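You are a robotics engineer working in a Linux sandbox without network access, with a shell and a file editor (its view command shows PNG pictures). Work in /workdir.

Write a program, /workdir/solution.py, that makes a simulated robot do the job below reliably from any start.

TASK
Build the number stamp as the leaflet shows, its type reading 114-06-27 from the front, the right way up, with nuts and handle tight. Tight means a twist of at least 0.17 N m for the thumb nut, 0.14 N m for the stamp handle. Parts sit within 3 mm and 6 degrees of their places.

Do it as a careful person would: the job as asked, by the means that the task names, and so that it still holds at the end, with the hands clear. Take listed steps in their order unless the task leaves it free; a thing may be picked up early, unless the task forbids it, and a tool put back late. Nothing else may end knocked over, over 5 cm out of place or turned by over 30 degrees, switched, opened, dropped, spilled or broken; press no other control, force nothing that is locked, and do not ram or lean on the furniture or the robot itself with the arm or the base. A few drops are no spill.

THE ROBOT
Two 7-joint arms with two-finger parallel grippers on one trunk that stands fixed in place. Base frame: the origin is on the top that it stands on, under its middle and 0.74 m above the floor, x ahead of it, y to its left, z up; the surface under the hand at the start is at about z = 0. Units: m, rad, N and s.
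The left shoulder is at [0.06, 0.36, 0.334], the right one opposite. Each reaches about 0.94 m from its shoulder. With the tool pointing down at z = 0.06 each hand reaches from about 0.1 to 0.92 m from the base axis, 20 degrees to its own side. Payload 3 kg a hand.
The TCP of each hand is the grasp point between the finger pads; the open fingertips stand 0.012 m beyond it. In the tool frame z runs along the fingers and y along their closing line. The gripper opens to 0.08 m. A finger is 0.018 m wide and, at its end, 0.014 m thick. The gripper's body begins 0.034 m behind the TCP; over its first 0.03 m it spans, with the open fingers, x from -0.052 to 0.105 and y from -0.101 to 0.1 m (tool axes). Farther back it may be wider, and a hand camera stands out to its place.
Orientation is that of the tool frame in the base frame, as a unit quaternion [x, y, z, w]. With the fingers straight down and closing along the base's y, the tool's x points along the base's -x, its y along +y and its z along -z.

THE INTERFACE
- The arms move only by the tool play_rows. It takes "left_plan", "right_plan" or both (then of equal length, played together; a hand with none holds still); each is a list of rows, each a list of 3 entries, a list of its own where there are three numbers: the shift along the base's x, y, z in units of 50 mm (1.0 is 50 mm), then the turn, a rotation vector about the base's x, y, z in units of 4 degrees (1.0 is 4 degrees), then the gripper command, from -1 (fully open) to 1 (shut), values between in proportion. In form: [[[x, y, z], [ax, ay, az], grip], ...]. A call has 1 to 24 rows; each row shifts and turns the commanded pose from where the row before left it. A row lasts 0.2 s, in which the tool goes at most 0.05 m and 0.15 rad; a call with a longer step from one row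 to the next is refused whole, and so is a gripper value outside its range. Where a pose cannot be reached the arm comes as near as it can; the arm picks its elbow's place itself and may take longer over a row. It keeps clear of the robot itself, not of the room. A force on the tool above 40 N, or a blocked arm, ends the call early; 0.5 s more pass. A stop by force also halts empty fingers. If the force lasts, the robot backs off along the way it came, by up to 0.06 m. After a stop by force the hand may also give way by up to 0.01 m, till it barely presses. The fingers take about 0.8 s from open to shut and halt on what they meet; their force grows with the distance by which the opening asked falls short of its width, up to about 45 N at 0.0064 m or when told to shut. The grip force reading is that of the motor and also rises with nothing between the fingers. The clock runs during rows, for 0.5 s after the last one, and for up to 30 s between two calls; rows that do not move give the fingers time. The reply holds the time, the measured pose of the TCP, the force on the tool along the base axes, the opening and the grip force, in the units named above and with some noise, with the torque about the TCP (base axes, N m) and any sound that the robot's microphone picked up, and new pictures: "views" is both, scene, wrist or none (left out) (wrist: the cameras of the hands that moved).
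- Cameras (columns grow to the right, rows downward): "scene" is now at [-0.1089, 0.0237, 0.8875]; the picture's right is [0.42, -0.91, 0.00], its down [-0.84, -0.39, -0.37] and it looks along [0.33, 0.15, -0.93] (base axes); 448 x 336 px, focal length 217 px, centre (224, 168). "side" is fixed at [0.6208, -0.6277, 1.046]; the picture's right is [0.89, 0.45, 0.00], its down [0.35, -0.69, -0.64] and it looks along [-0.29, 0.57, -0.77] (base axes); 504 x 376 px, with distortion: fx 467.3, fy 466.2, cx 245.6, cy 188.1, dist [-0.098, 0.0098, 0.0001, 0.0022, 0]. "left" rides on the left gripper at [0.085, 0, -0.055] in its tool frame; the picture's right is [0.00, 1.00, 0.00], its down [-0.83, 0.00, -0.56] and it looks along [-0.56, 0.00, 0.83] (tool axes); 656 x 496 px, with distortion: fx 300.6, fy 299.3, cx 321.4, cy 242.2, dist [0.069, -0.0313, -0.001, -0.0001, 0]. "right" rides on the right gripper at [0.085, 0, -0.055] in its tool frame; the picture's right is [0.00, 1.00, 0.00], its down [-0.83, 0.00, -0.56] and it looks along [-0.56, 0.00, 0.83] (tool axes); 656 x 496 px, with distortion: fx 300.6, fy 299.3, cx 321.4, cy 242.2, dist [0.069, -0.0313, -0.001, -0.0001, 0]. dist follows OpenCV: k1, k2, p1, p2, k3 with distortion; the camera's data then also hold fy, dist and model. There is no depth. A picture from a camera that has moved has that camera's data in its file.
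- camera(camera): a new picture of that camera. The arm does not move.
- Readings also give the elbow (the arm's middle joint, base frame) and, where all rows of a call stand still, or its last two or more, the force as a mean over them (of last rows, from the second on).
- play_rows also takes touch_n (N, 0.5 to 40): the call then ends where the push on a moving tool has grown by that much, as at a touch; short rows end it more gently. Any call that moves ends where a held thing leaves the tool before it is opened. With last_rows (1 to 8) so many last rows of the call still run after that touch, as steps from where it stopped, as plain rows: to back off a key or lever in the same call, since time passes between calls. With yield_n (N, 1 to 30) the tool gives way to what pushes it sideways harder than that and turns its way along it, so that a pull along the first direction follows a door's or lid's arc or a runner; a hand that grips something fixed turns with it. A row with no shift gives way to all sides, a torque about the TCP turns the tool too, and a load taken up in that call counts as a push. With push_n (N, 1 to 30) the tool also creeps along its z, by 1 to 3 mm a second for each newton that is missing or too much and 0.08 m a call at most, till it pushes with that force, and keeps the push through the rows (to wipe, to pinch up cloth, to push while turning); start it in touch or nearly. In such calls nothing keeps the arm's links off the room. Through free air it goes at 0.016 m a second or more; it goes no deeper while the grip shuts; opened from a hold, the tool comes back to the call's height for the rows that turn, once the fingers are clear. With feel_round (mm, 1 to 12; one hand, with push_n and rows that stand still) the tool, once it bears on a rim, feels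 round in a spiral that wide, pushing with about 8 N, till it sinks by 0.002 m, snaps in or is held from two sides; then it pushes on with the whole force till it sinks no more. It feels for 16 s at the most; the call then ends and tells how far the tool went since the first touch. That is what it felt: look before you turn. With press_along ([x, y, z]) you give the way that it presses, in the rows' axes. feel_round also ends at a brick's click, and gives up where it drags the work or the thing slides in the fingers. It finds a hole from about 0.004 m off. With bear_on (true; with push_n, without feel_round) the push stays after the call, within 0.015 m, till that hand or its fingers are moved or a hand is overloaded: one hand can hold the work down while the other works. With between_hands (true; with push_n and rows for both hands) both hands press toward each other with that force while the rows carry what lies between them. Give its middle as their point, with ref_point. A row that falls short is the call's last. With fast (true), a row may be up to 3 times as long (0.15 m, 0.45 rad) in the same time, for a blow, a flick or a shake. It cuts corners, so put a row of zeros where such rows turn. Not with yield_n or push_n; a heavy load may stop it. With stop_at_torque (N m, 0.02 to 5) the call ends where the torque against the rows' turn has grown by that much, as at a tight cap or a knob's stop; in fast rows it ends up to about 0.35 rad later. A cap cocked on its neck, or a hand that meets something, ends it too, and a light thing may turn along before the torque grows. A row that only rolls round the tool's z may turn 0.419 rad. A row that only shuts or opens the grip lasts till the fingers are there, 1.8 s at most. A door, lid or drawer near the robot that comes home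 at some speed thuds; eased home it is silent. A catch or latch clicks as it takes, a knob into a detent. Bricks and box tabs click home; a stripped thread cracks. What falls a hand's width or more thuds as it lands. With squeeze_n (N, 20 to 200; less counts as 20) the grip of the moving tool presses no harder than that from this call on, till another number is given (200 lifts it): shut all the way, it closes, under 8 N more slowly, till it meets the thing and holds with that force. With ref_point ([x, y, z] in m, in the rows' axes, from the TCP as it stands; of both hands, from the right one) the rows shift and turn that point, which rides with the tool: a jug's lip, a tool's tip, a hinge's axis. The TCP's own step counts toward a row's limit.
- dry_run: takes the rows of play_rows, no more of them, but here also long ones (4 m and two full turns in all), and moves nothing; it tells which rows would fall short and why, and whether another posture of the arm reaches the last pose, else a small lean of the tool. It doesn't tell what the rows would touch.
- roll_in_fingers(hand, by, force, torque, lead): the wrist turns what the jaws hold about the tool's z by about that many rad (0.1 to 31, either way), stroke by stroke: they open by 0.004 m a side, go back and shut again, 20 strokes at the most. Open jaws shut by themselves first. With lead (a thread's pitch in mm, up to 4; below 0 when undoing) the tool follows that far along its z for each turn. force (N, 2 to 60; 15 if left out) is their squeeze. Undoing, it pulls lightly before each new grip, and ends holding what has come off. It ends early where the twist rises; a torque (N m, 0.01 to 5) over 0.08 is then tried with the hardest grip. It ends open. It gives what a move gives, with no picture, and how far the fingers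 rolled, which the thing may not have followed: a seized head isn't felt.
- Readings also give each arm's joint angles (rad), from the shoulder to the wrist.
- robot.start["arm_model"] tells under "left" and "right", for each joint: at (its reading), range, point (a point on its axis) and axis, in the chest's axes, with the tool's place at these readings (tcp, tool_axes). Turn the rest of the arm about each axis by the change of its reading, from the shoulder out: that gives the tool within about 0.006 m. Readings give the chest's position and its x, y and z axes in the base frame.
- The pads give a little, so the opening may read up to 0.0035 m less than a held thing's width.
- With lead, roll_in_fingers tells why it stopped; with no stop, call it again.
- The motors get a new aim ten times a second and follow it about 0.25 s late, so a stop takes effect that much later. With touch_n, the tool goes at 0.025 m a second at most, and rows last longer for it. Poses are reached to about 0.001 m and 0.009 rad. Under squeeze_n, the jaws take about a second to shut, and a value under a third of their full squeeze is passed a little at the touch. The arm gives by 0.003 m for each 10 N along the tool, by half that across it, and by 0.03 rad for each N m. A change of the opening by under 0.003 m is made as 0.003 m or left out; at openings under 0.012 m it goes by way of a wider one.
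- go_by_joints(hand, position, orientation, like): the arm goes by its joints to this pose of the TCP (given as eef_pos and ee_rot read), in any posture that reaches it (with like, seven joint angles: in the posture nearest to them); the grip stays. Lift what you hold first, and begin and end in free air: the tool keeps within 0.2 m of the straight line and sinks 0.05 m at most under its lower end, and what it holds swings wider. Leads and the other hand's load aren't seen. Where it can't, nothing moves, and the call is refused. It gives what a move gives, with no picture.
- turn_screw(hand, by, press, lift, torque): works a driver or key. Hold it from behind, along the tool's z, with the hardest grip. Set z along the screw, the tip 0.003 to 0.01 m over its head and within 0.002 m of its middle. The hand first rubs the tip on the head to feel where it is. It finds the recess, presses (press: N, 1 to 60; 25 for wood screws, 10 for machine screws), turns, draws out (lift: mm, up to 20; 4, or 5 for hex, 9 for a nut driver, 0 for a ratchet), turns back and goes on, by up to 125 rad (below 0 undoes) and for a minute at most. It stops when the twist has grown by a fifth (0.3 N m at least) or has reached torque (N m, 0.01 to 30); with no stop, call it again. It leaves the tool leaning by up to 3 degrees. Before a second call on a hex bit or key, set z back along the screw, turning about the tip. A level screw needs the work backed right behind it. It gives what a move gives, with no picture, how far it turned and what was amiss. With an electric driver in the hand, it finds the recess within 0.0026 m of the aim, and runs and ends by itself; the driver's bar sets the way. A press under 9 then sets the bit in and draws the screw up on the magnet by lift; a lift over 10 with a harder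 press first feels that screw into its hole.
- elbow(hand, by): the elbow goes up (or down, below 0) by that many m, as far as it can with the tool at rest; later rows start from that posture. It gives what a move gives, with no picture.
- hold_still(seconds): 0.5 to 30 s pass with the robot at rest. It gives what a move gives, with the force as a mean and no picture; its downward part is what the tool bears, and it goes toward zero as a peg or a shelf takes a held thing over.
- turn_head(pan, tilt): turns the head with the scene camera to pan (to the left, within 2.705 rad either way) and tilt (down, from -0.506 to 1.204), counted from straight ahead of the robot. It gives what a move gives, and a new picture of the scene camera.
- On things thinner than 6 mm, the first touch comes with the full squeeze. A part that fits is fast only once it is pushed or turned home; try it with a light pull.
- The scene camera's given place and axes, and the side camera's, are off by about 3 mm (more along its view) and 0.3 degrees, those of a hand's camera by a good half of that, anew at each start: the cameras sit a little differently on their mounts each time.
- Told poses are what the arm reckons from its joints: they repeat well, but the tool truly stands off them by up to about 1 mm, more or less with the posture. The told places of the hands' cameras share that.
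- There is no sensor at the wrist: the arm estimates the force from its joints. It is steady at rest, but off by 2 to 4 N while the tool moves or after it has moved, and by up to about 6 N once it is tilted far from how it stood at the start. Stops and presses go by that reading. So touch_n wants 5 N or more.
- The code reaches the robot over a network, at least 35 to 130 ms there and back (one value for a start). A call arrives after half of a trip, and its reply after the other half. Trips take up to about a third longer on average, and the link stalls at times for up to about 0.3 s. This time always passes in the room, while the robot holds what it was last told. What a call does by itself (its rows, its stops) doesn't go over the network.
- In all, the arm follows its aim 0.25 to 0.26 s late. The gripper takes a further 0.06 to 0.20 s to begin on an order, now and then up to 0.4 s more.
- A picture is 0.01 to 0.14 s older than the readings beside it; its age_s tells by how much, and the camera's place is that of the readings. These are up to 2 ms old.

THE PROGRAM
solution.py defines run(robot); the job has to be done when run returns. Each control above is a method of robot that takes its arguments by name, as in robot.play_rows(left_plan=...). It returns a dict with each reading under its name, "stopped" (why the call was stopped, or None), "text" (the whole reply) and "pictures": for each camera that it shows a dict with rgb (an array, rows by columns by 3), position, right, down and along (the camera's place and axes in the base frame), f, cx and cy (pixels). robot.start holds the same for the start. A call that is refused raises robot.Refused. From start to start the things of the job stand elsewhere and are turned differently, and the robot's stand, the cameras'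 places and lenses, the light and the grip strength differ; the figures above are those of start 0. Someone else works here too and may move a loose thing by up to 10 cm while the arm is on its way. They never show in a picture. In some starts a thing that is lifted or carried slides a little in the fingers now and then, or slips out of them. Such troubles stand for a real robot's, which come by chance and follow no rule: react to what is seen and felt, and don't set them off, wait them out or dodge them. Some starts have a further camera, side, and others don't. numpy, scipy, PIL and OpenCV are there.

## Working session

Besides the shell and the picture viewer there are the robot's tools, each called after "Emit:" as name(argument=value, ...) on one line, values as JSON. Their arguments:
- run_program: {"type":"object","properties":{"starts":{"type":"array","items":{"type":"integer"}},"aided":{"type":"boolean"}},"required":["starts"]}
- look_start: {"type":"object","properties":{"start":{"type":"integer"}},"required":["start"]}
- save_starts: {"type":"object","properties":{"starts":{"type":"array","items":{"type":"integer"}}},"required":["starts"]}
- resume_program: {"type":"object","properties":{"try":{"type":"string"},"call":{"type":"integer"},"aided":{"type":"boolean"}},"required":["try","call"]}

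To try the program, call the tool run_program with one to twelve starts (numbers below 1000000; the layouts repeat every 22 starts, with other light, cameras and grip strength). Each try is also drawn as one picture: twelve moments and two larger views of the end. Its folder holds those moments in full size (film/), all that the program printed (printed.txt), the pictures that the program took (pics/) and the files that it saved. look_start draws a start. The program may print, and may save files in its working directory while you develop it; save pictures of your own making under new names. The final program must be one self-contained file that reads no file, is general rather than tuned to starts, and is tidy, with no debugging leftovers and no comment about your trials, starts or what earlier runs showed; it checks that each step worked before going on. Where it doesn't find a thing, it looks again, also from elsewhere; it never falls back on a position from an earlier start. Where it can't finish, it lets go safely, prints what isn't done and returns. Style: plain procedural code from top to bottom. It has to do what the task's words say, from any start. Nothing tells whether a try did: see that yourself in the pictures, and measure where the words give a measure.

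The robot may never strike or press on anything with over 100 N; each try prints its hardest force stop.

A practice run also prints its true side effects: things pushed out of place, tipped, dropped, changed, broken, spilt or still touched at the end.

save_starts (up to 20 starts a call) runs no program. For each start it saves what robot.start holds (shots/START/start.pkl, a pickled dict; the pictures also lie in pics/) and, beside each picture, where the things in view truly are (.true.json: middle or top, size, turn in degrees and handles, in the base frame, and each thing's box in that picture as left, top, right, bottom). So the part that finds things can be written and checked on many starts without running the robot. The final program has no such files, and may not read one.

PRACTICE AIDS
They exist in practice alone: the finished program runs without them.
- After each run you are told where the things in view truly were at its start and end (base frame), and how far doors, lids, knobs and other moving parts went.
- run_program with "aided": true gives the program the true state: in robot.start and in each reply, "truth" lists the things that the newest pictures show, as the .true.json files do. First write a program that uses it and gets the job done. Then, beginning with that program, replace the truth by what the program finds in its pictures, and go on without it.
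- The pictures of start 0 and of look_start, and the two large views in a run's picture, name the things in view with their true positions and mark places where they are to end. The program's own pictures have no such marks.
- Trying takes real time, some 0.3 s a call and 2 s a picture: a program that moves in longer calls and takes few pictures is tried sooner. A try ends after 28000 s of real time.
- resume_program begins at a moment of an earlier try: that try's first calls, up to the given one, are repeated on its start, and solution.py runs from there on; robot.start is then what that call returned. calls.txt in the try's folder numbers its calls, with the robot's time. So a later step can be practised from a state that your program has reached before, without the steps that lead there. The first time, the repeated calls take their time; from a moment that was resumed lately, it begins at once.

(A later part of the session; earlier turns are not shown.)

```bash
cd /workdir/dev; cat p5_find.py
```

```text
# ---------------------------------------------------------------- finding things

BENCH = (-110.0, 720.0, -820.0, 820.0)
LOOKS = {  # height of the face that shows; its colour and spread; its patch; the plain patch round it; the play
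    "leaflet": (8, (0.45, 0.25, 0.14), (0.3, 0.08, 0.08), (-205, 205, -94, -70), (-225, 225, -120, -70), (12, 12, 0, 0, 0, 0.05)),
    "jig": (14, (-0.4, 0.25, 0.26), (0.4, 0.1, 0.1), (-128, 128, -33, 33), (-140, 140, -45, 45), (7, 7, 0, 0, 0, 0.05)),
    "rack": (16, (0.0, 0.48, -0.07), (0.5, 0.13, 0.15), (-88, 88, -78, 78), (-102, 102, -92, 92), (8, 8, 0, 0, 0, 0.07)),
    "frame": (12, (0.05, 0.44, -0.6), (0.9, 0.25, 0.3), (-113, 113, -15, 15), (-124, 124, -26, 26), (8, 7, 0, 0, 0, 0.05)),
    "rest": (8, (0.2, 0.4, -0.03), (0.4, 0.13, 0.13), (-66, 66, -23, 23), (-78, 78, -33, 33), (8, 6, 0, 0, 0, 0.07)),
    "handle": (30, (-0.2, 1.05, 0.16), (0.7, 0.35, 0.2), (-10, 10, -10, 10), (-22, 22, -22, 22), (8, 8, 0, 0, 0, 0)),
    "cover": (8, (0.14, 0.07, 0.14), (0.25, 0.07, 0.05), (-112, 112, -13, 13), (-124, 124, -27, 27), (12, 7, 0, 0, 0, 0.06)),
    "nut": (15, (0.4, 0.24, 0.2), (0.45, 0.08, 0.08), (-9, 9, -9, 9), (-17, 17, -17, 17), (5, 5, 0, 0, 0, 0)),
    "type": (41, (0.55, 0.28, 0.14), (0.35, 0.1, 0.09), (-5, 5, -8, 8), (-11, 11, -14, 14), (3, 3, 0, 0, 0, 0.2)),
}
LIES_ON = {"cover": ("jig", "rest", "nut", "frame", "rack"), "rest": ("cover",), "jig": ("frame", "cover"), "frame": ("jig",),
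           "type": ("jig", "frame", "rack")}
POCKETS = [place(x, y, 5) for y in (-56, 0, 56) for x in (-69, -23, 23, 69)]
STROKES = {  # the middle lines of the signs on the labels
    "-": [(-3.2, 0), (3.2, 0)],
    "0": [(0, 6.7), (2.3, 5.5), (3, 1.4), (2.3, -2.7), (0, -3.8), (-2.3, -2.7), (-3, 1.4), (-2.3, 5.5), (0, 6.7)],
    "1": [(-3, 4.5), (0.3, 6.7), (0.3, -3.7), (-3.2, -3.7), (3.4, -3.7)],
    "2": [(-3, 4.5), (-1.6, 6.4), (1.2, 6.5), (2.9, 4.8), (2.4, 2.5), (-2.2, -1.7), (-3.2, -3.7), (3.3, -3.7)],
    "3": [(-3, 4.8), (-1.5, 6.5), (1.3, 6.5), (2.8, 4.8), (2, 2.5), (-0.5, 1.6), (2.4, 0.6), (3.1, -1.7), (1.5, -3.7),
          (-1.5, -3.7), (-3.2, -1.9)],
    "4": [(2, -3.9), (2, 6.6), (1.2, 6.6), (-3.7, -1.3), (3.8, -1.3)],
    "5": [(2.8, 6.5), (-2.4, 6.5), (-2.7, 1.9), (0.5, 2.7), (2.8, 1.3), (3.1, -1.4), (1.3, -3.7), (-1.5, -3.7), (-3.1, -2.2)],
    "6": [(2.8, 5.2), (1, 6.7), (-1.6, 6), (-3, 2.5), (-2.7, -2), (0, -3.8), (2.6, -2.6), (3, 0.3), (1, 2.5), (-2.8, 1)],
    "7": [(-3.3, 6.5), (3.2, 6.5), (0.3, 1.5), (-1, -3.8)],
    "8": [(0, 1.7), (2.3, 2.8), (2.7, 5.2), (0, 6.8), (-2.7, 5.2), (-2.3, 2.8), (2.6, 0.4), (3, -2.2), (0, -3.9), (-3, -2.2),
          (-2.6, 0.4), (0, 1.7)],
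    "9": [(-2.8, -2.4), (-1, -3.9), (1.6, -3.2), (3, 0.3), (2.7, 4.8), (0, 6.6), (-2.6, 5.4), (-3, 2.5), (-1, 0.3), (2.8, 1.8)],
}


def tints(view):
    """Each pixel's brightness, redness and blueness, counted from the green of the bench."""
    if "tints" not in view:
        image = view["image"]
        red, green, blue = np.moveaxis(image, 2, 0)
        bench = image[(green > 1.12 * red) & (green > 1.1 * blue) & (view["free"] > 0)]
        bench = np.median(bench, axis=0) if len(bench) > 2000 else np.array([92, 120, 94])
        red, green, blue = np.moveaxis(np.log((image + 8) / (bench + 8)), 2, 0)
        view["tints"] = np.stack([(red + green + blue) / 3, red - green, blue - green], 2).astype(np.float32)
    return view["tints"]


def likeness(views, points, name):
    """How much each point has a part's colour, as a mean over the views that see it."""
    colour, spread = LOOKS[kind(name)][1:3]
    total, count = np.zeros(points.shape[:-1]), np.zeros(points.shape[:-1])
    for view in views:
        pixels = project(view, points)
        seen = is_free(view, pixels)
        total += seen * np.exp(-0.5 * (((sample(tints(view), pixels) - colour) / spread) ** 2).sum(-1))
        count += seen
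    return total / np.maximum(count, 1)


def open_ground(name, corner, cell, size):
    """A map of the cells that belong neither to the robot nor to a thing that the part can't lie on."""
    ground = np.ones(size, np.uint8)
    for ball in [MAST[0], *foot_balls("left"), *foot_balls("right")]:
        cv2.circle(ground, np.int32((ball[:2] - corner)[::-1] / cell), int((ball[3] + 10) / cell), 0, -1)
    for other, P in state["places"].items():
        if other != name and kind(other) not in LIES_ON.get(kind(name), ()):
            solids = boxes((-230, 230, -96, 300, 0, 1)) if other == "leaflet" else shape(other)["solids"]
            for outline_points in corners(P @ solids):
                cv2.fillConvexPoly(ground, cv2.convexHull(np.int32(np.rint((outline_points[:, 1::-1] - corner[::-1]) / cell))), 0)
    return cv2.erode(ground, np.ones((3, 3), np.uint8))


def patches(name, views, region, count, height=None):
    """The level poses within a region at which a part's colour fills its outline best, with their scores."""
    z, _, _, inner, outer, _ = LOOKS[kind(name)]
    cell = 3.0 if inner[1] > 50 else 1.5
    x, y = np.meshgrid(np.arange(*region[:2], cell), np.arange(*region[2:], cell), indexing="ij")
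    alike = likeness(views, np.stack([x, y, 0 * x + (height or z)], 2), name).astype(np.float32)
    alike *= open_ground(name, np.array(region[::2]), cell, x.shape)
    half = int(np.hypot(outer[0], outer[2]) / cell) + 1
    u, v = np.mgrid[-half:half + 1, -half:half + 1] * cell
    yaws = {"nut": [0], "handle": [0], "type": np.radians(np.arange(-180, 0, 15))}.get(kind(name), np.radians(np.arange(-180, 0, 4)))
    scores = []
    for yaw in yaws:
        a, b = u * np.cos(yaw) + v * np.sin(yaw), v * np.cos(yaw) - u * np.sin(yaw)
        within, about = ((a >= x0) & (a <= x1) & (b >= y0) & (b <= y1) for x0, x1, y0, y1 in (inner, outer))
        if name == "rest":
            within &= (np.abs(a) > 54) | (np.abs(b) < 5)
        kernel = within / within.sum() - (about & ~within) / (about & ~within).sum()
        scores.append(cv2.filter2D(alike, -1, kernel, borderType=cv2.BORDER_CONSTANT))
    best, turn = np.max(scores, axis=0), np.argmax(scores, axis=0)
    found = []
    while len(found) < count and best.max() > 0.1:
        i = np.unravel_index(best.argmax(), best.shape)
        found.append((float(best[i]), place(x[i], y[i], 0, yaws[turn[i]])))
        best[np.hypot(x - x[i], y - y[i]) < max(15, inner[1] / 4)] = -1
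    return found


def bench_region(views):
    """The limits in x and y of the green top that the robot stands on."""
    xs, ys = np.arange(*BENCH[:2], 10), np.arange(*BENCH[2:], 10)
    x, y = np.meshgrid(xs, ys, indexing="ij")
    green = np.zeros(x.shape, bool)
    for view in views:
        pixels = project(view, np.stack([x, y, 0 * x], 2))
        green |= is_free(view, pixels) & (np.abs(sample(tints(view), pixels)[..., 1:]).max(2) < 0.1)
    rows, columns = xs[green.mean(1) > 0.2], ys[green.mean(0) > 0.3]
    return (rows[0], rows[-1], columns[0], columns[-1]) if len(rows) and len(columns) else BENCH


def region_about(point, reach):
    x0, x1, y0, y1 = state["bench"]
    x, y = np.clip(point[:2], (x0, y0), (x1, y1))
    return max(x - reach, x0), min(x + reach, x1), max(y - reach, y0), min(y + reach, y1)


def tab_shows(views, T):
    """How red the place is where the frame's tab would be if the frame had this pose."""
    return likeness(views, carry(T, [[(x, -y, 5) for x in (-5, 0, 5) for y in (20, 23, 26)]]), "handle").mean()


def tab_in_front(views, T):
    """The frame's pose, turned end for end if its tab shows at the back."""
    return max(T, T @ spin(2, np.pi), key=lambda P: tab_shows(views, P))


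def settle(name, views, T):
    """Fits a part from a rough level pose, trying the ways in which it may lie."""
    wide = np.array(LOOKS[kind(name)][5])
    if name == "cover":
        T, _ = fit(name, views, raised(T, 4), wide, (3, 3, 6, 0, 0.05, 0.02))
        tries = [(place(*T[:2, 3], z, yaw_of(T)) @ spin(0, roll)) for z, roll in
                 ((0, 0), (12, 0), (7, 0.3), (7, -0.3), (10, 0.6), (10, -0.6))]
        fits = [fit(name, views, P, (6, 4, 0, 0, 0.06, 0.015), (3, 3, 3, 0.1, 0.03, 0.02)) for P in tries]
        T, met = max(fits, key=lambda found: found[1] - 0.08 * abs(found[0][2, 1]))
        level = place(*T[:2, 3], 12 * (T[2, 3] > 7), yaw_of(T))
        flat, flat_met = fit(name, views, level, (3, 2, 0, 0, 0, 0.01), (2, 2, 0, 0, 0, 0.01))
        return (flat, flat_met) if flat_met > met - 0.12 else (T, met)
    return fit(name, views, tab_in_front(views, T) if name == "frame" else T, wide, wide / 2)


def find(name, views, region):
    """The best fitting pose of a part within a region, or None."""
    spots = patches(name, views, region, {"nut": 12, "handle": 4, "rest": 6}.get(kind(name), 3))
    fits = [(*settle(name, views, T), score) for score, T in spots]
    T, met, score = max(fits, key=lambda found: found[1] + found[2], default=(None, 0, 0))
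    trace("find", name, [(f[0][:3, 3].round(), round(f[1], 2), round(f[2], 2)) for f in fits])
    return T if met > 0.45 else None


def ink(picture):
    """A picture's lightness and its redness, in which yellow and wood have no share."""
    return np.stack([picture[..., 1], picture @ np.float32([1, -2, 1])], 2)


def sign_picture(sign, blur):
    """How a sign shows on its label, at four pixels to the mm. Digits have a red bar under them."""
    picture = np.ones((69, 45, 3), np.float32)
    cv2.polylines(picture, [np.int32(np.rint(np.array(STROKES[sign]) * [4, -4] + [22, 34]))], False, (0.2, 0.2, 0.2), 8)
    if sign != "-":
        picture[58:65, 2:43] = 0.8, 0.35, 0.35
    return ink(cv2.GaussianBlur(picture, (0, 0), blur)[2:-2, 2:-2])


def read_label(views, T, play=1.25):
    """The sign on the type at a pose, how well it matches, and the pose in which it stands the right way up."""
    x, y = np.meshgrid(np.arange(-5 - play, 5.1 + play, 0.25), np.arange(8 + play, -8.1 - play, -0.25))
    points = carry(T, np.stack([x, y, 0 * x + 36], 2))
    scores = {(sign, turn): [] for sign in STROKES for turn in (0, 2)}
    seen = [(cv2.contourArea(np.float32(pixels[[0, 0, -1, -1], [0, -1, -1, 0]])), view, pixels)
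            for view in views for pixels in [project(view, points)] if is_free(view, pixels).all()]
    for area, view, pixels in sorted(seen, key=lambda sight: -sight[0])[:3]:
        label = ink(sample(view["image"], pixels, cv2.INTER_CUBIC))
        for (sign, turn), matches in scores.items():
            picture = sign_picture(sign, 1 + 60 / np.sqrt(area + 20))
            matches.append(cv2.matchTemplate(np.rot90(label, turn).copy(), picture, cv2.TM_CCOEFF_NORMED).max())
    sign, turn = max(scores, key=lambda key: sum(scores[key]))
    return sign, np.mean(scores[sign, turn] or [0]), T @ spin(2, (sign != "-") * turn * np.pi / 2)
```

```bash
cd /workdir/dev; cat p6_plan.py
```

```text
# ---------------------------------------------------------------- choosing grasps

TILTS = np.radians([0, 10, -10, 20, -20, 30, -30, 40, -40, 50, 60])
ACROSS, LENGTHWISE, ROUND = (0, 180), (90, 270), range(0, 360, 20)
ALONG = (0, 25, -25, 50, -50, 75, -75, 100, -100)
HOLDS = {  # the turns of the jaws in degrees, the width between them, places along the part, the fingertips' height, cost
    "frame": [(ACROSS, 32, ALONG[:3], 2, 0), (ACROSS, 32, ALONG[:3], 7.5, 0.1)],
    "end": [(ACROSS, 32, (STUD, -STUD), 7.5, 0), (LENGTHWISE, 14.6, (STUD, -STUD), 17, 0.3)],
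    "type": [(ACROSS, 20, [0], 19, 0), (ACROSS, 20, [0], 25, 0.8), (LENGTHWISE, 14, [0], 19, 1.5), (LENGTHWISE, 14, [0], 25, 2.3)],
    "cover": [(ACROSS, 30, ALONG, -5, 0), (ACROSS, 30, ALONG, 0.5, 0.2), (range(0, 360, 30), 6, [0], 8.8, 5)],
    "nut": [(ROUND, 23, [0], 2.5, 0)],
    "handle": [(ROUND, 30, [0], 16, 0)],
}
TIPPING = {  # holds, as height and widths across y and x; the leans in degrees at which a part may be let go, best first
    "type": ([(29, 20, 14), (18, 20, 14), (9, 20, 14)], (0, 8, 90, 110, 130, 180)),
    "nut": ([(9.5, 23, 23), (6, 23, 23), (13, 23, 23)], (0, 12, 24, 90, 100, 110, 180)),
    "handle": ([(28, 30, 30), (5, 18, 18)], (0, 8, 75, 90, 105, 180)),
}


def is_fallen(name, T):
    return lean_of(T) > {"frame": 0.3, "cover": 0.9}.get(name, 0.2)


def jaw_turns(name, T):
    """The turns about a fallen part's axis at which the jaws can be set on it."""
    if kind(name) == "type":
        return np.radians([0, 90, 180, 270])
    return np.arctan2(T[2, 1], T[2, 0]) + np.radians(range(0, 360, 180 if lean_of(T) < 2.8 else 45))


def clears_bench(tools, width):
    return (lowest(tools[:, None] @ BODY) > 3) & (lowest(tools[:, None] @ finger_boxes(width, 6)) > 0.2)


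def grasps(name, T):
    """The ways to hold a part that has a pose, cheapest first: cost, the tool's pose in the part's axes, width."""
    if name == "cover" and is_fallen(name, T):
        upright = grasps(name, T @ OVERTURNED) if T[2, 2] < -0.7 else []
        return [(cost, OVERTURNED @ G, width) for cost, G, width in upright if width > 10]
    found = []
    if is_fallen(name, T):
        middle, half = extent(name)
        pivots = [(place(z=z, yaw=turn), widths[k % 2]) for z, *widths in TIPPING[kind(name)][0] for k, turn in enumerate(jaw_turns(name, T))]
        pivots += [(place(*middle + T[:3, :3].T @ np.cross(T[:3, 2], [0, 0, aside])) @ spin(0, roll), 2 * half[2])
                   for roll in (np.pi / 2, -np.pi / 2) for aside in (0, 4, -4)]
        for (pivot, width), back in itertools.product(pivots, range(0, 11, 2)):
            holds = pivot @ spin(1, np.radians(range(0, 360, 4))) @ DOWN @ place(z=-back)
            for G in holds[((T @ holds)[:, 2, 2] < -0.5) & (np.abs((T @ holds)[:, 2, 1]) < 0.5) & clears_bench(T @ holds, width)]:
                found.append((0.15 * (back + norm(pivot[:2, 3])) + 0.5 * lean_of(T @ G @ DOWN) + 3 * (T @ G)[2, 1] ** 2, G, width))
    else:
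        for yaws, width, places, floor, cost in HOLDS[kind(name)]:
            cost += np.clip(30 * abs(T[2, 1]) - 4.5, 0, 7) * (name == "cover" and width > 10)
            for yaw, x, tilt in itertools.product(yaws, places, TILTS):
                G = place(x, 0, floor + FINGERTIP * np.cos(tilt) + 9 * abs(np.sin(tilt)), np.radians(yaw))
                G = G @ place(9 * np.sin(tilt) * (kind(name) == "nut")) @ spin(1, tilt) @ DOWN
                found.append((cost + (x / 55) ** 2 + 2 * abs(tilt) + 2 * tilt ** 2, G, width))
    return sorted(found, key=lambda grasp: grasp[0])


def as_gripped(name, T, width):
    """The pose to which a grasp refers: level jaws take a canted cover at its lower edge, unless they go for its stud."""
    if name != "cover" or width < 10:
        return T
    roll = np.arctan(T[2, 1] / T[2, 2])
    return raised(T @ spin(0, -roll), -min(15 * abs(np.sin(roll)), T[2, 3]))


def hover_above(tool, carried, solids):
    """The pose straight above a tool pose at which the hand and what it carries are free to travel."""
    lifts = np.arange(30.0, 130, 10)
    moving = np.array([raised(tool, lift) for lift in lifts])[:, None] @ carried
    clear = (lowest(moving) >= LOOSE_TOP + 12) & (box_gap(moving, solids) >= 16)
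    return raised(tool, lifts[clear.argmax()] if clear.any() else 70)


def access(name, hand, T, G, width, drops=(0,), onward=()):
    """How a hand can come to hold a part at a pose: least cost, postures above it, jaws' opening, drop, way out."""
    solids = obstacles(name)
    near = solids[np.array([point_gap(T[:3, 3], [solid]) for solid in solids]) < 260]
    for drop, (spare, margin) in itertools.product(drops, ((16, 3), (10, 1.5), (6, 1))):
        tool = raised(T, drop) @ G
        out = -tool[:3, 2] if name == "frame" and is_fallen(name, T) else np.array([0, 0, 1.0])
        path = np.array([place(*lift * out) @ tool for lift in (0, 15, 30)])[:, None]
        fingers, body = path @ finger_boxes(width, spare, margin), path @ BODY
        if (box_gap(fingers, near).min() > 0.2 and lowest(tool @ finger_boxes(width, spare)) > 0.2 and lowest(body).min() > 3
                and box_gap(body, np.concatenate([near, raised(T, drop) @ shape(name)["solids"]])).min() > 3
                and box_gap(path[:2] @ finger_boxes(width + spare), raised(T, drop) @ shape(name)["screens"]).min() > 0.2
                and box_gap(G @ finger_boxes(width + 2, spare), shape(name)["screens"]) > 0):
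            carried = np.concatenate([BODY, finger_boxes(width + spare), inv(G) @ shape(name)["solids"]])
            Q, costs = postures_along(hand, [hover_above(place(*20 * out[:2]) @ tool, carried, near), tool, *onward], solids)
            costs = costs + (16 - spare) / 15 + drop / 10
            return {"cost": costs.min(initial=np.inf), "Q": Q, "costs": costs, "jaws": width + spare, "drop": drop, "out": out}
    return {"cost": np.inf}


def is_barred(barred, hand, tool):
    """Whether this hand has failed at about this pose before."""
    return any(norm(shift) < 20 and norm(turn) < 0.4 for h, T in barred if h == hand for shift, turn in [difference(T, tool)])


def for_screwing(hand, way):
    """A way to a seat, kept to the postures that leave the wrist room for long strokes."""
    if way["cost"] < np.inf:
        best = np.argsort(way["costs"])[:24:2]
        rows = sum(stroke_rows(hand, way["Q"][best], turn, obstacles()) for turn in (1, -1))
        costs = way["costs"][best] + np.where(rows >= 4, np.maximum(12 - rows, 0) / 5, np.inf)
        way = {**way, "Q": way["Q"][best], "costs": costs, "cost": costs.min()}
    return way


def plan_move(name, T, goals, barred=(), limit=12.0, drops=(0,), plumb=False):
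    """The cheapest way for one hand to take a part from a pose to one of the goals, or None."""
    best, known, goals = None, {}, np.array(goals)
    for (cost, G, width), hand in itertools.product(grasps(name, T), OTHER):
        if cost + 0.6 > limit:
            break
        tool = as_gripped(name, T, width) @ G
        fitting = goals[clears_bench(raised(goals @ G, max(drops)), width) & (np.abs((goals @ G)[:, 2, 1]) < 0.05)]
        if not len(fitting) or plumb and G[2, 2] > -0.999 or is_barred(barred, hand, tool):
            continue
        taking = access(name, hand, as_gripped(name, T, width), G, width)
        for goal in fitting if cost + taking["cost"] + 0.3 < limit else []:
            key = hand, width, (np.round(goal @ G, 1) + 0).tobytes()
            if key not in known:
                way = access(name, hand, goal, G, width, drops)
                known[key] = for_screwing(hand, way) if plumb else way
                known[key]["cost"] += np.inf if is_barred(barred, hand, goal @ G) else 0
            putting = known[key]
            if cost + taking["cost"] + putting["cost"] < limit:
                totals = cost + taking["costs"][:, None] + putting["costs"] + detour(putting["Q"], taking["Q"][:, None])
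                if totals.min() < limit:
                    limit = totals.min() - 0.1
                    best = {"hand": hand, "G": G, "width": width, "start": T, "goal": goal, "take": taking, "put": putting,
                            "q": taking["Q"][totals.min(1).argmin()], "cost": limit}
    return best


def free_spots(name):
    """Bare places on the bench where a part can be set down, the handiest first."""
    spots = [place(x, y, 0, -np.pi / 2) for x in range(200, 461, 20) for y in range(-400, 401, 20)]
    room = box_gap(np.array(spots)[:, None] @ shape(name)["solids"], obstacles(name), 60.0)
    handy = np.array([np.hypot(T[0, 3] - 370, T[1, 3] / 2) for T in spots]) - 5 * room
    found = []
    for k in np.argsort(handy):
        if room[k] > 22 and all(norm(spots[k][:2, 3] - T[:2, 3]) > 70 for T in found):
            found.append(spots[k])
    return found[:8]


def laid(name, spot, attitude):
    """The pose in which a part touches the bench at a spot when it has this attitude."""
    T = attitude.copy()
    T[:3, 3] = spot[:3, 3] - T[:3, :3] @ (extent(name)[0] * [0, 0, 1])
    return raised(T, -lowest(T @ shape(name)["screens"]))


def plan_relay(name, T, goals, barred, plumb):
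    """A way to stand a part on the bench, at a place from which it can go on to one of the goals, or None."""
    for spot in free_spots(name):
        turned_spots = [spot @ spin(2, yaw) for yaw in np.radians(range(0, 360, 30 if kind(name) == "type" else 180))]
        turned_spots = [P for P in turned_spots if plan_move(name, P, goals, limit=5, plumb=plumb)]
        plan = turned_spots and plan_move(name, T, turned_spots, barred)
        if plan:
            return plan
    return None


def tipped(name, T, spot, lean):
    """The poses with this lean at a spot into which a fallen part can be turned about the line between the jaws."""
    return [laid(name, spot, spin(2, yaw) @ spin(1, lean) @ spin(2, -turn))
            for yaw in np.radians(range(0, 360, 30)) for turn in jaw_turns(name, T)]


def plan_tipping(name, T, barred, spots):
    """A way to stand a fallen part at one of the spots, or else to lay an overturned one on its side; or None."""
    for lean, spot in itertools.product(np.radians(TIPPING[kind(name)][1]), spots):
        if lean < max(1, lean_of(T) - 0.8):
            plan = plan_move(name, T, tipped(name, T, spot, lean), barred, 8, (0, 3))
            if plan:
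                return plan
    return None


def plan_turning(name, T, barred, spots):
    """A way to lay a fallen part at one of the spots, at the heading from which it is best tipped up; or None."""
    for lean, spot in itertools.product(np.radians(TIPPING[kind(name)][1]), spots):
        goals, ways = tipped(name, T, spot, lean) if max(1, lean_of(T) - 0.8) <= lean < lean_of(T) + 0.35 else [], []
        while plan := goals and plan_move(name, T, goals, barred, 8, (0, 3)):
            onward = plan_tipping(name, plan["goal"], barred, [spot])
            if onward:
                ways.append((plan["cost"] + 2 * onward["cost"], plan))
            goals = [P for P in goals if norm(P[:3, 2] - plan["goal"][:3, 2]) > 0.1]
        if ways:
            return min(ways, key=lambda way: way[0])[1]
    return None


def plan_meeting(giver):
    """How the hands can face each other with the cover between them: the taker's grasp, their poses and postures; or None."""
    taker, held_at = OTHER[giver], inv(state["held"][giver][1])
    best, limit = None, np.inf
    for roll, yaw, aside in itertools.product(np.radians(range(0, 360, 30)), (0, np.pi), (40, -40)):
        T = place(380, 0, 400) @ spin(0, -MIRROR[giver] * np.pi / 2) @ spin(2, roll)
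        G = place(held_at[0, 3] + aside, 0, 10, yaw) @ DOWN
        if box_gap(G @ finger_boxes(30, 20), held_at @ np.concatenate([BODY, finger_boxes(30, 20)])) > 8:
            tools = {giver: T @ held_at, taker: T @ G}
            ways = {hand: postures_along(hand, [tool @ place(z=-back) for back in (70, 0)], obstacles()) for hand, tool in tools.items()}
            cost = abs(G[0, 3]) / 50 + sum(costs.min(initial=np.inf) for _, costs in ways.values())
            if cost < limit:
                best, limit = (G, tools, {hand: {"Q": Q, "costs": costs} for hand, (Q, costs) in ways.items()}), cost
    return best


def guiding(hand, G, width, path, cost, solids):
    """The plan for leading the frame along a path on the bench by one grasp. Its cost is infinite if that can't be done."""
    moving = (path @ G)[:, None] @ np.concatenate([BODY, finger_boxes(width, 10)])
    if box_gap(moving, solids).min() > 2:
        way = access("frame", hand, path[0], G, width, onward=path[2::2] @ G)
        if way["cost"] < np.inf:
            return {"hand": hand, "G": G, "width": width, "take": way, "put": way, "path": path, "goal": path[-1],
                    "q": way["Q"][way["costs"].argmin()], "cost": cost + way["cost"]}
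    return {"cost": np.inf}


def trail(T, end, heading, length):
    """The poses, 20 mm apart, of the frame as it trails behind an end that is pulled in a straight line."""
    start = carry(T, [end, 0, 0])
    angle = yaw_of(spin(2, -heading) @ T @ spin(2, np.pi * (end < 0)))
    return np.array([place(*start, heading) @ place(gone, yaw=2 * np.arctan(np.tan(angle / 2) * np.exp(-gone / 150)))
                     @ place(-abs(end)) @ spin(2, np.pi * (end < 0)) for gone in range(0, length + 1, 20)])


def plan_drag(T, goals, barred):
    """A way to pull the frame, which is too heavy to lift by an end, to where its middle can be gripped, or None."""
    solids, posts = obstacles("frame"), np.vstack([MAST[:1], foot_balls("left"), foot_balls("right")])
    best = {"cost": np.inf}
    for length, end, heading in itertools.product((80, 140, 200, 260), (STUD, -STUD), np.radians(range(0, 360, 20))):
        path = trail(T, end, heading, length)
        swept = path[1:, None] @ shape("frame")["solids"]
        if (length / 200 > best["cost"] or box_gap(swept, solids).min() < 6 or path[:, 0, 3].min() < min(T[0, 3], 60) - 10
                or (point_gap(posts[:, :3] * [1, 1, 0], swept[:, 0]) < posts[:, 3] + 6).any()):
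            continue
        onward = plan_move("frame", path[-1], goals, limit=min(4, best["cost"] - length / 200))
        for (cost, G, width), hand in itertools.product(grasps("end", T) if onward else [], OTHER):
            cost += length / 200 + onward["cost"] - 3
            if G[0, 3] == end and cost < best["cost"] and not is_barred(barred, hand, T @ G):
                best = min(best, guiding(hand, G, width, path, cost, solids), key=lambda plan: plan["cost"])
    return best if "path" in best else None


def rolling(T, lean, solids):
    """The poses of the frame as it is rolled about its length, over whatever is in the way, till it has this lean."""
    roll = np.arctan2(T[2, 1], T[2, 2])
    path, lifts = [T], np.arange(40.0, -30, -1)
    for angle in np.linspace(0, np.sign(roll) * lean - roll, 9)[1:]:
        P = place(*15 * angle * np.cross(T[:3, 0], [0, 0, 1])) @ T @ place(z=7) @ spin(0, angle) @ place(z=-7)
        moving = np.array([raised(P, lift) for lift in lifts])[:, None] @ shape("frame")["solids"]
        path.append(raised(P, lifts[np.argmax((lowest(moving) < 0) | (box_gap(moving, solids, 1.0) < 0))] + 1.5))


def plan_roll(T, barred):
    """A way to roll the fallen frame by one of its posts till it drops back onto its bottom, or None."""
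    solids, ways = obstacles("frame"), []
    for lean in np.arange(0, min(lean_of(T) - 0.2, 1.0), 0.3):
        path = rolling(T, lean, solids)
        for end, z, side, tilt, back in itertools.product((STUD, -STUD), (26, 29, 32), (1, -1), range(0, 360, 6), (0, 4, 8)):
            G = place(end, 0, z, side * np.pi / 2) @ spin(1, np.radians(tilt)) @ DOWN @ place(z=-back)
            if (path @ G)[:, 2, 2].max() < -0.45 and clears_bench(path @ G, 14.6).all():
                ways.append((lean + (z - 26 + back) / 10 + ((path @ G)[[0, -1], 2, 0] ** 2).sum(), G, path))
    best = {"cost": np.inf}
    for (cost, G, path), hand in itertools.product(sorted(ways, key=lambda way: way[0]), OTHER):
        if cost + 1 < best["cost"] and not is_barred(barred, hand, T @ G):
            best = min(best, guiding(hand, G, 14.6, path, cost, solids), key=lambda plan: plan["cost"])
    return best if "path" in best else None
```

```bash
cd /workdir/dev; cat p1_base.py; cat p7_do.py
```

```text
"""Builds the number stamp: frame into the jig, nine type, cover, two thumb nuts, handle.

Lengths are in mm and angles in rad. A pose is a 4 x 4 matrix; a box is the matrix that maps the
cube from -1 to 1 onto it. A part's x runs along its length and its -y points to its front.
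"""
import functools
import itertools

import cv2
import numpy as np
from numpy.linalg import inv, norm
from scipy.interpolate import CubicSpline
from scipy.sparse.csgraph import dijkstra
from scipy.spatial.transform import Rotation

state = {}


# ---------------------------------------------------------------- geometry

def spin(axis, angles):
    c, s = np.cos(angles), np.sin(angles)
    i, j = (axis + 1) % 3, (axis + 2) % 3
    M = np.zeros(np.shape(angles) + (4, 4)) + np.eye(4)
    M[..., i, i] = M[..., j, j] = c
    M[..., j, i], M[..., i, j] = s, -s
    return M


def place(x=0.0, y=0.0, z=0.0, yaw=0.0):
    T = spin(2, yaw)
    T[:3, 3] = x, y, z
    return T


def nudge(step):
    """The pose made of a shift and a rotation vector, or such poses for many steps."""
    T = spin(2, 0 * step[..., 0])
    T[..., :3, 3] = step[..., :3]
    T[..., :3, :3] = Rotation.from_rotvec(step[..., 3:].reshape(-1, 3)).as_matrix().reshape(T[..., :3, :3].shape)
    return T


def difference(start, goal):
    """The shift and the rotation vector, in base axes, that lead from one pose to another."""
    turn = Rotation.from_matrix(goal[:3, :3] @ start[:3, :3].T).as_rotvec()
    return goal[:3, 3] - start[:3, 3], turn


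def carry(T, points):
    return np.asarray(points, float) @ T[:3, :3].T + T[:3, 3]


def yaw_of(T):
    return np.arctan2(T[1, 0], T[0, 0])


def lean_of(T):
    return np.arccos(np.clip(T[2, 2], -1, 1))


def raised(T, height):
    return place(z=height) @ T


def boxes(*spans):
    """Boxes from spans given as x0, x1, y0, y1, z0, z1."""
    ends = np.array(spans, float).reshape(-1, 3, 2)
    M = np.zeros((len(ends), 4, 4)) + np.eye(4)
    M[:, :3, 3] = ends.mean(2)
    M[:, [0, 1, 2], [0, 1, 2]] = np.abs(np.diff(ends)[..., 0]) / 2
    return M


def corners(solids):
    cube = np.array(list(itertools.product((-1, 1), (-1, 1), (-1, 1), (1,))), float)
    return (cube @ np.swapaxes(solids, -1, -2))[..., :3]


def lowest(solids):
    return (solids[..., 2, 3] - np.abs(solids[..., 2, :3]).sum(-1)).min(-1)


def point_gap(points, solids):
    """Each point's distance from the nearest box."""
    gap = np.full(points.shape[:-1], np.inf)
    for solid in solids:
        half = norm(solid[:3, :3], axis=0)
        outside = np.maximum(np.abs((points - solid[:3, 3]) @ (solid[:3, :3] / half)) - half, 0)
        gap = np.minimum(gap, norm(outside, axis=-1))
    return gap


def box_gap(moving, solids, enough=30.0):
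    """For each set of moving boxes, its least separation from the fixed boxes, up to enough."""
    flat = moving.reshape(-1, 4, 4)
    gap = np.full(len(flat), enough)
    reach = norm(flat[:, :3, :3], axis=(1, 2))
    for solid in solids:
        near = point_gap(flat[:, :3, 3], [solid]) < reach + enough
        if not near.any():
            continue
        A = np.swapaxes(flat[near, :3, :3], 1, 2)
        B = np.broadcast_to(solid[:3, :3].T, A.shape)
        axes = np.concatenate([A, B, np.cross(A[:, :, None], B[:, None] + 1e-6).reshape(-1, 9, 3)], 1)
        axes = axes / (norm(axes, axis=2, keepdims=True) + 1e-12)
        apart = np.abs(axes @ (flat[near, :3, 3] - solid[:3, 3])[..., None])[..., 0]
        apart -= np.abs(axes @ np.swapaxes(np.concatenate([A, B], 1), 1, 2)).sum(2)
        gap[near] = np.minimum(gap[near], apart.max(1))
    return gap.reshape(moving.shape[:-2]).min(-1)


# ---------------------------------------------------------------- the arms

OTHER = {"left": "right", "right": "left"}
MIRROR = {"left": -1.0, "right": 1.0}
JOINT_MIN = np.array([-2.862, -1.728, -2.862, 0.105, -2.862, -0.576, -3.648])
JOINT_MAX = np.array([2.862, 1.728, 2.862, 3.037, 2.862, 3.124, 2.077])
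PARKED = np.array([0.0, -0.9, 0.0, 1.9, 0.0, 1.7, -0.3])
UPPER_ARM, ELBOW, FOREARM, WRIST, TOOL = 316.0, 82.5, 384.0, 88.0, 207.0
FINGERTIP = 12.0
DOWN = spin(1, np.pi)
BALLS = np.array([  # link, x, y, z, radius
    (0, 0, -75, 0, 56), (0, 0, -25, -40, 60), (0, 0, 0, -110, 60), (0, 0, 0, -170, 60),
    (1, 0, 30, 0, 56), (1, 0, 80, 0, 56), (1, 0, 20, 60, 60), (1, 0, 0, 120, 60), (1, 0, 0, 170, 60),
    (2, 0, 0, -80, 60), (2, 80, 45, 0, 62), (3, 0, -45, 0, 62), (3, -80, 0, 80, 60),
    (4, 0, 0, -220, 60), (4, 0, 50, -180, 45), (4, 0, 80, -130, 35), (4, 0, 90, -80, 35),
    (4, 0, 30, 0, 55), (4, 0, 82, 0, 50), (5, 0, -9, 0, 50), (5, -85, 0, -35, 47), (5, -85, 0, 5, 47),
    (6, 0, 0, -137, 47), (6, 0, 0, -75, 45), (6, 0, 65, -105, 36), (6, 0, -65, -105, 36),
    (6, 0, 75, -60, 30), (6, 0, -75, -60, 30), (6, 82, 0, -60, 30), (6, 0, 38, -10, 22), (6, 0, -38, -10, 22)])
LINK, RADIUS = BALLS[:, 0], BALLS[:, 4]
MAST = np.array([(0, 0, 35, 55), (0, 0, 95, 45), (-60, 0, 110, 35), (25, 0, 110, 32)]
                + [(20 - 0.21 * z, 0, z, 24) for z in range(150, 900, 40)])


def shoulder(hand):
    return np.array([60.0, -360.0 * MIRROR[hand], 334.0])


def link_poses(hand, Q):
    """The poses of the seven links for each row of joint angles; the last one is the tool's."""
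    Q = np.atleast_2d(Q)
    steps = [shoulder(hand), (0, 0, 0), (0, 0, UPPER_ARM), (ELBOW, 0, 0), (-ELBOW, 0, FOREARM), (0, 0, 0),
             (-WRIST, 0, TOOL)]
    T, chain = np.eye(4), []
    for k, step in enumerate(steps):
        T = T @ place(*step) @ (spin(1, Q[:, k]) if k % 2 else spin(2, MIRROR[hand] * Q[:, k]))
        chain.append(T)
    return np.stack(chain, 1)


def postures(hand, T):
    """All joint angles that put the tool at a pose, sampled over the last joint's range."""
    s = MIRROR[hand]
    q7 = np.linspace(JOINT_MIN[6], JOINT_MAX[6], 160)
    wrist = T @ spin(2, -s * q7) @ place(WRIST, 0, -TOOL)
    reach = np.einsum("nji,nj->ni", wrist[:, :3, :3], wrist[:, :3, 3] - shoulder(hand))
    upper, fore = np.hypot(UPPER_ARM, ELBOW), np.hypot(FOREARM, ELBOW)
    with np.errstate(invalid="ignore"):
        q4 = np.arccos(((reach ** 2).sum(1) - upper ** 2 - fore ** 2) / (2 * upper * fore))
        q4 += np.arctan2(ELBOW, UPPER_ARM) + np.arctan2(ELBOW, FOREARM)
        seen = spin(1, -q4)[:, :3, :3] @ [ELBOW, 0, UPPER_ARM] + [-ELBOW, 0, FOREARM]
        spread = np.arccos(seen[:, 2] / np.hypot(reach[:, 0], reach[:, 2]))
    found = []
    for bend, flip in itertools.product((1, -1), (1, -1)):
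        q6 = (bend * spread - np.arctan2(reach[:, 0], reach[:, 2]) + 1.5) % (2 * np.pi) - 1.5
        w = np.einsum("nij,nj->ni", spin(1, q6)[:, :3, :3], reach) * np.sign(seen[:, :1])
        q5 = np.arctan2(-w[:, 1], w[:, 0])
        R = wrist @ spin(1, -q6) @ spin(2, -q5) @ spin(1, -q4)
        q1 = np.arctan2(flip * R[:, 1, 2], flip * R[:, 0, 2])
        q2 = flip * np.arccos(np.clip(R[:, 2, 2], -1, 1))
        q3 = np.arctan2(flip * R[:, 2, 1], -flip * R[:, 2, 0])
        found.append(np.stack([s * q1, q2, s * q3, q4, s * q5, q6, q7], 1))
    Q = np.concatenate(found)
    return Q[np.all((Q > JOINT_MIN + 0.02) & (Q < JOINT_MAX - 0.02), axis=1)]


def ball_centres(links):
    own = links[:, LINK]
    return np.einsum("nkij,kj->nki", own[..., :3, :3], BALLS[:, 1:4]) + own[..., :3, 3]


def foot_balls(hand):
    x, y, _ = shoulder(hand)
    return np.array([(x, y, 50, 80), (x - 90, y, 50, 75)])


def arm_balls(hand, q):
    return np.vstack([np.c_[ball_centres(link_poses(hand, q))[0], RADIUS], foot_balls(hand)])


def ball_gap(centres, radii, others):
    gaps = norm(centres[:, :, None] - others[..., None, :, :3], axis=3) - radii[:, None] - others[..., None, :, 3]
    return gaps.min((1, 2))


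def arm_room(hand, Q, solids, other_q=PARKED):
    """By how much each posture exceeds the distances to keep from the robot, the bench and the boxes."""
    centres = ball_centres(link_poses(hand, Q))
    outer, inner, arm = LINK >= 4, LINK <= 1, (LINK >= 2) & (BALLS[:, 3] < -100) | (LINK >= 2) & (LINK <= 5)
    own = np.concatenate([centres[:, inner], np.broadcast_to(RADIUS[inner, None], (len(centres), inner.sum(), 1))], 2)
    return np.min([
        ball_gap(centres[:, ~inner], RADIUS[~inner], arm_balls(OTHER[hand], other_q)) - 42,
        ball_gap(centres[:, ~inner], RADIUS[~inner], MAST) - 20,
        ball_gap(centres[:, outer], RADIUS[outer], own) - 44,
        ball_gap(centres[:, outer], RADIUS[outer], foot_balls(hand)) - 15,
        (np.minimum(point_gap(centres[:, arm], solids), centres[:, arm, 2]) - RADIUS[arm]).min(1) - 15], axis=0)


def finger_boxes(opening, stroke=0.0, margin=0.0):
    """The room that the fingers take from an opening on to one that is wider by the stroke."""
    return boxes(*[(-width - margin, width + margin, s * opening / 2, s * ((opening + stroke) / 2 + thickness + margin), z0, z1)
                   for s in (1, -1)
                   for width, thickness, z0, z1 in ((9, 15, -7, FINGERTIP), (10.5, 22, -17, -7), (12, 28, -34, -17))])


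BODY = boxes((-26, 26, -102, 102, -130, -34), (-53, 45, -45, 45, -130, -43), (45, 107, -22, 22, -95, -46))


# ---------------------------------------------------------------- looking round

SURVEY = {"left": [(230, 480, 400), (380, 300, 430), (380, 60, 430), (200, 150, 400)],
          "right": [(230, -480, 400), (380, -300, 430), (200, -170, 400)]}
CONVINCING = {"type": 0.7, "nut": 1.1, "handle": 2.0, "frame": 1.0, "cover": 0.8}  # scores that only the part itself gets
THINGS = ("leaflet", "jig", "rack", "frame", "rest", "cover", "handle", "nut 1", "nut 2")


def looking_at(x, y, distance, yaw=0.0, slant=0.0):
    """The tool's pose that points its camera at a place on the bench."""
    return place(x, y, 0, yaw) @ spin(1, -slant) @ place(z=distance) @ spin(1, 0.598) @ DOWN @ place(-85, 0, 55)


def clear_the_way():
    for hand in OTHER:
        T = tool_pose(hand)
        glide(hand, raised(T, max(0, 345 - T[2, 3])))
        glide(hand, place(min(0, 480 - T[0, 3])) @ tool_pose(hand))
    for hand in sorted(OTHER, key=lambda h: tool_pose(h)[1, 3] * MIRROR[h]):
        park(hand)


def calibrate(hand):
    views = []
    for width in (16, 46, 80):
        set_jaws(hand, width)
        views.append(look(hand))
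    state["mount"][hand], met = camera_mount(views)
    state["calibrated"].add(hand)
    trace("mount", hand, state["mount"][hand][:3, 3], met)


def view_from(hand, T):
    """A list with the view from a pose of the tool, empty if the hand can't get there."""
    if not go_to(hand, T):
        return []
    if hand not in state["calibrated"]:
        calibrate(hand)
    if opening(hand) < 75:
        set_jaws(hand, 80)
    return [look(hand)]


def wide_views():
    hands = sorted(SURVEY, key=lambda hand: bool(state["parked"][hand]))
    return [view for hand in hands for point in SURVEY[hand] for view in view_from(hand, looking_at(*point))]


def close_views(point, count=3):
    """Views down on a place from near by and from different sides, with whichever hand gets there."""
    x, y = np.clip(point[:2], (130, -640), (480, 640))
    hands = sorted(OTHER, key=lambda h: y * MIRROR[h] + 150 * bool(state["parked"][h]))
    views = []
    for (distance, slant), hand, yaw in itertools.product(((225, 0.42), (300, 0.7), (340, 0.25)), hands, (0, 120, -120, 60, -60, 180)):
        if len(views) < count:
            views += view_from(hand, looking_at(x, y, distance, np.radians(yaw), slant))
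    return views


def middle_of(name, T):
    return carry(T, extent(name)[0])


def note(name, T):
    """Keeps a thing's pose; the fronts of the jig and the rack are the sides that face the robot."""
    state["places"][name] = T @ spin(2, np.pi * (name in ("jig", "rack") and T[1, 0] > 0))
    state["missing"].pop(name, None)


def lose(name):
    state["missing"][name] = state["places"].pop(name)


def read_rack(views):
    """Notes the type that stand in the rack's pockets, with their signs."""
    for k, pocket in enumerate(POCKETS):
        name = f"type {k}"
        if name not in state["taken"]:
            T, _ = fit(name, views, state["places"]["rack"] @ pocket, (3, 3, 0, 0, 0, 0), (2, 2, 0, 0, 0, 0.03))
            sign, match, T = read_label(views, T)
            trace("type", k, sign, round(match, 2))
            if match > 0.55:
                note(name, T)
                state["signs"][name] = sign
            elif name in state["places"]:
                lose(name)


def survey():
    """Finds the things on the bench. What doesn't show at first is looked for from elsewhere."""
    views = wide_views()
    state["bench"] = bench_region(views)
    for name in THINGS:
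        T = find(name, views, state["bench"])
        if T is not None:
            note(name, T)
    for name in ("jig", "rack", "frame", "cover", "handle", "nut 1", "nut 2"):
        if name not in state["places"] and not locate(name):
            return name
    read_rack(close_views(state["places"]["rack"][:3, 3], 2) or views)
    return None


def search_places(name):
    """Sets of views, each with the region that it covers: round where a part was last, then everywhere."""
    if name in state["missing"]:
        last = middle_of(name, state["missing"][name])
        yield close_views(last), region_about(last, 170)
    yield wide_views(), state["bench"]
    for point in itertools.product((400, 230), (0, 280, -280, 540, -540)):
        yield close_views(point, 2), region_about(point, 190)


def inspect(name, T):
    """Looks closely where a part seems to be. Gives how sure it is to be there, 1 being just enough, and its pose."""
    point = middle_of(name, T)
    views = close_views(point, 4)
    found = hunt(name, views, region_about(point, extent(name)[1].max() + 15))[:2] if views else []
    if not found:
        return 0.0, T
    found += [(score - 0.04, P @ OVERTURNED) for score, P in found if name == "cover" and P[2, 3] > 4]
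    fits = [(score, *polish(name, views, P)) for score, P in found if score >= found[0][0] - 0.2]
    score, T, met = max(fits, key=lambda fitted: fitted[0] + fitted[2])
    misses = sum(norm(middle_of(name, T) - miss) < 15 for miss in state["misses"])
    trace("inspect", name, [v["n"] for v in views], score, float(met), middle_of(name, T), np.degrees(lean_of(T)), misses, "TRUE", true_near(name, T))
    return score / CONVINCING[kind(name)] * min(met / 0.6, 1) * 0.8 ** misses, T


def locate(name):
    """Looks for a thing till it is found. Tells whether it was."""
    best, best_pose = 0.0, None
    for stage, (views, region) in enumerate(search_places(name)):
        if name in ("jig", "rack") or kind(name) == "type" and name not in state["taken"]:
            holder = "jig" if name == "jig" else "rack"
            T = find(holder, views, region)
            if T is not None:
                note(holder, T)
                read_rack(views * (holder == "rack"))
            if name in state["places"]:
                return True
        found = hunt(name, views, region)[:3] if views and kind(name) in CONVINCING else []
        trace("hunt", name, stage, [v["n"] for v in views], [(round(score, 2), middle_of(name, T).round()) for score, T in found])
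        for score, T in found:
            if best < 1.3 and score > 0.5 * CONVINCING[kind(name)]:
                best, best_pose = max((best, best_pose), inspect(name, T), key=lambda found: found[0])
        if best > (1.3, 1.0, 0.85)[min(stage, 2)]:
            note(name, best_pose)
            return True
    return False
```

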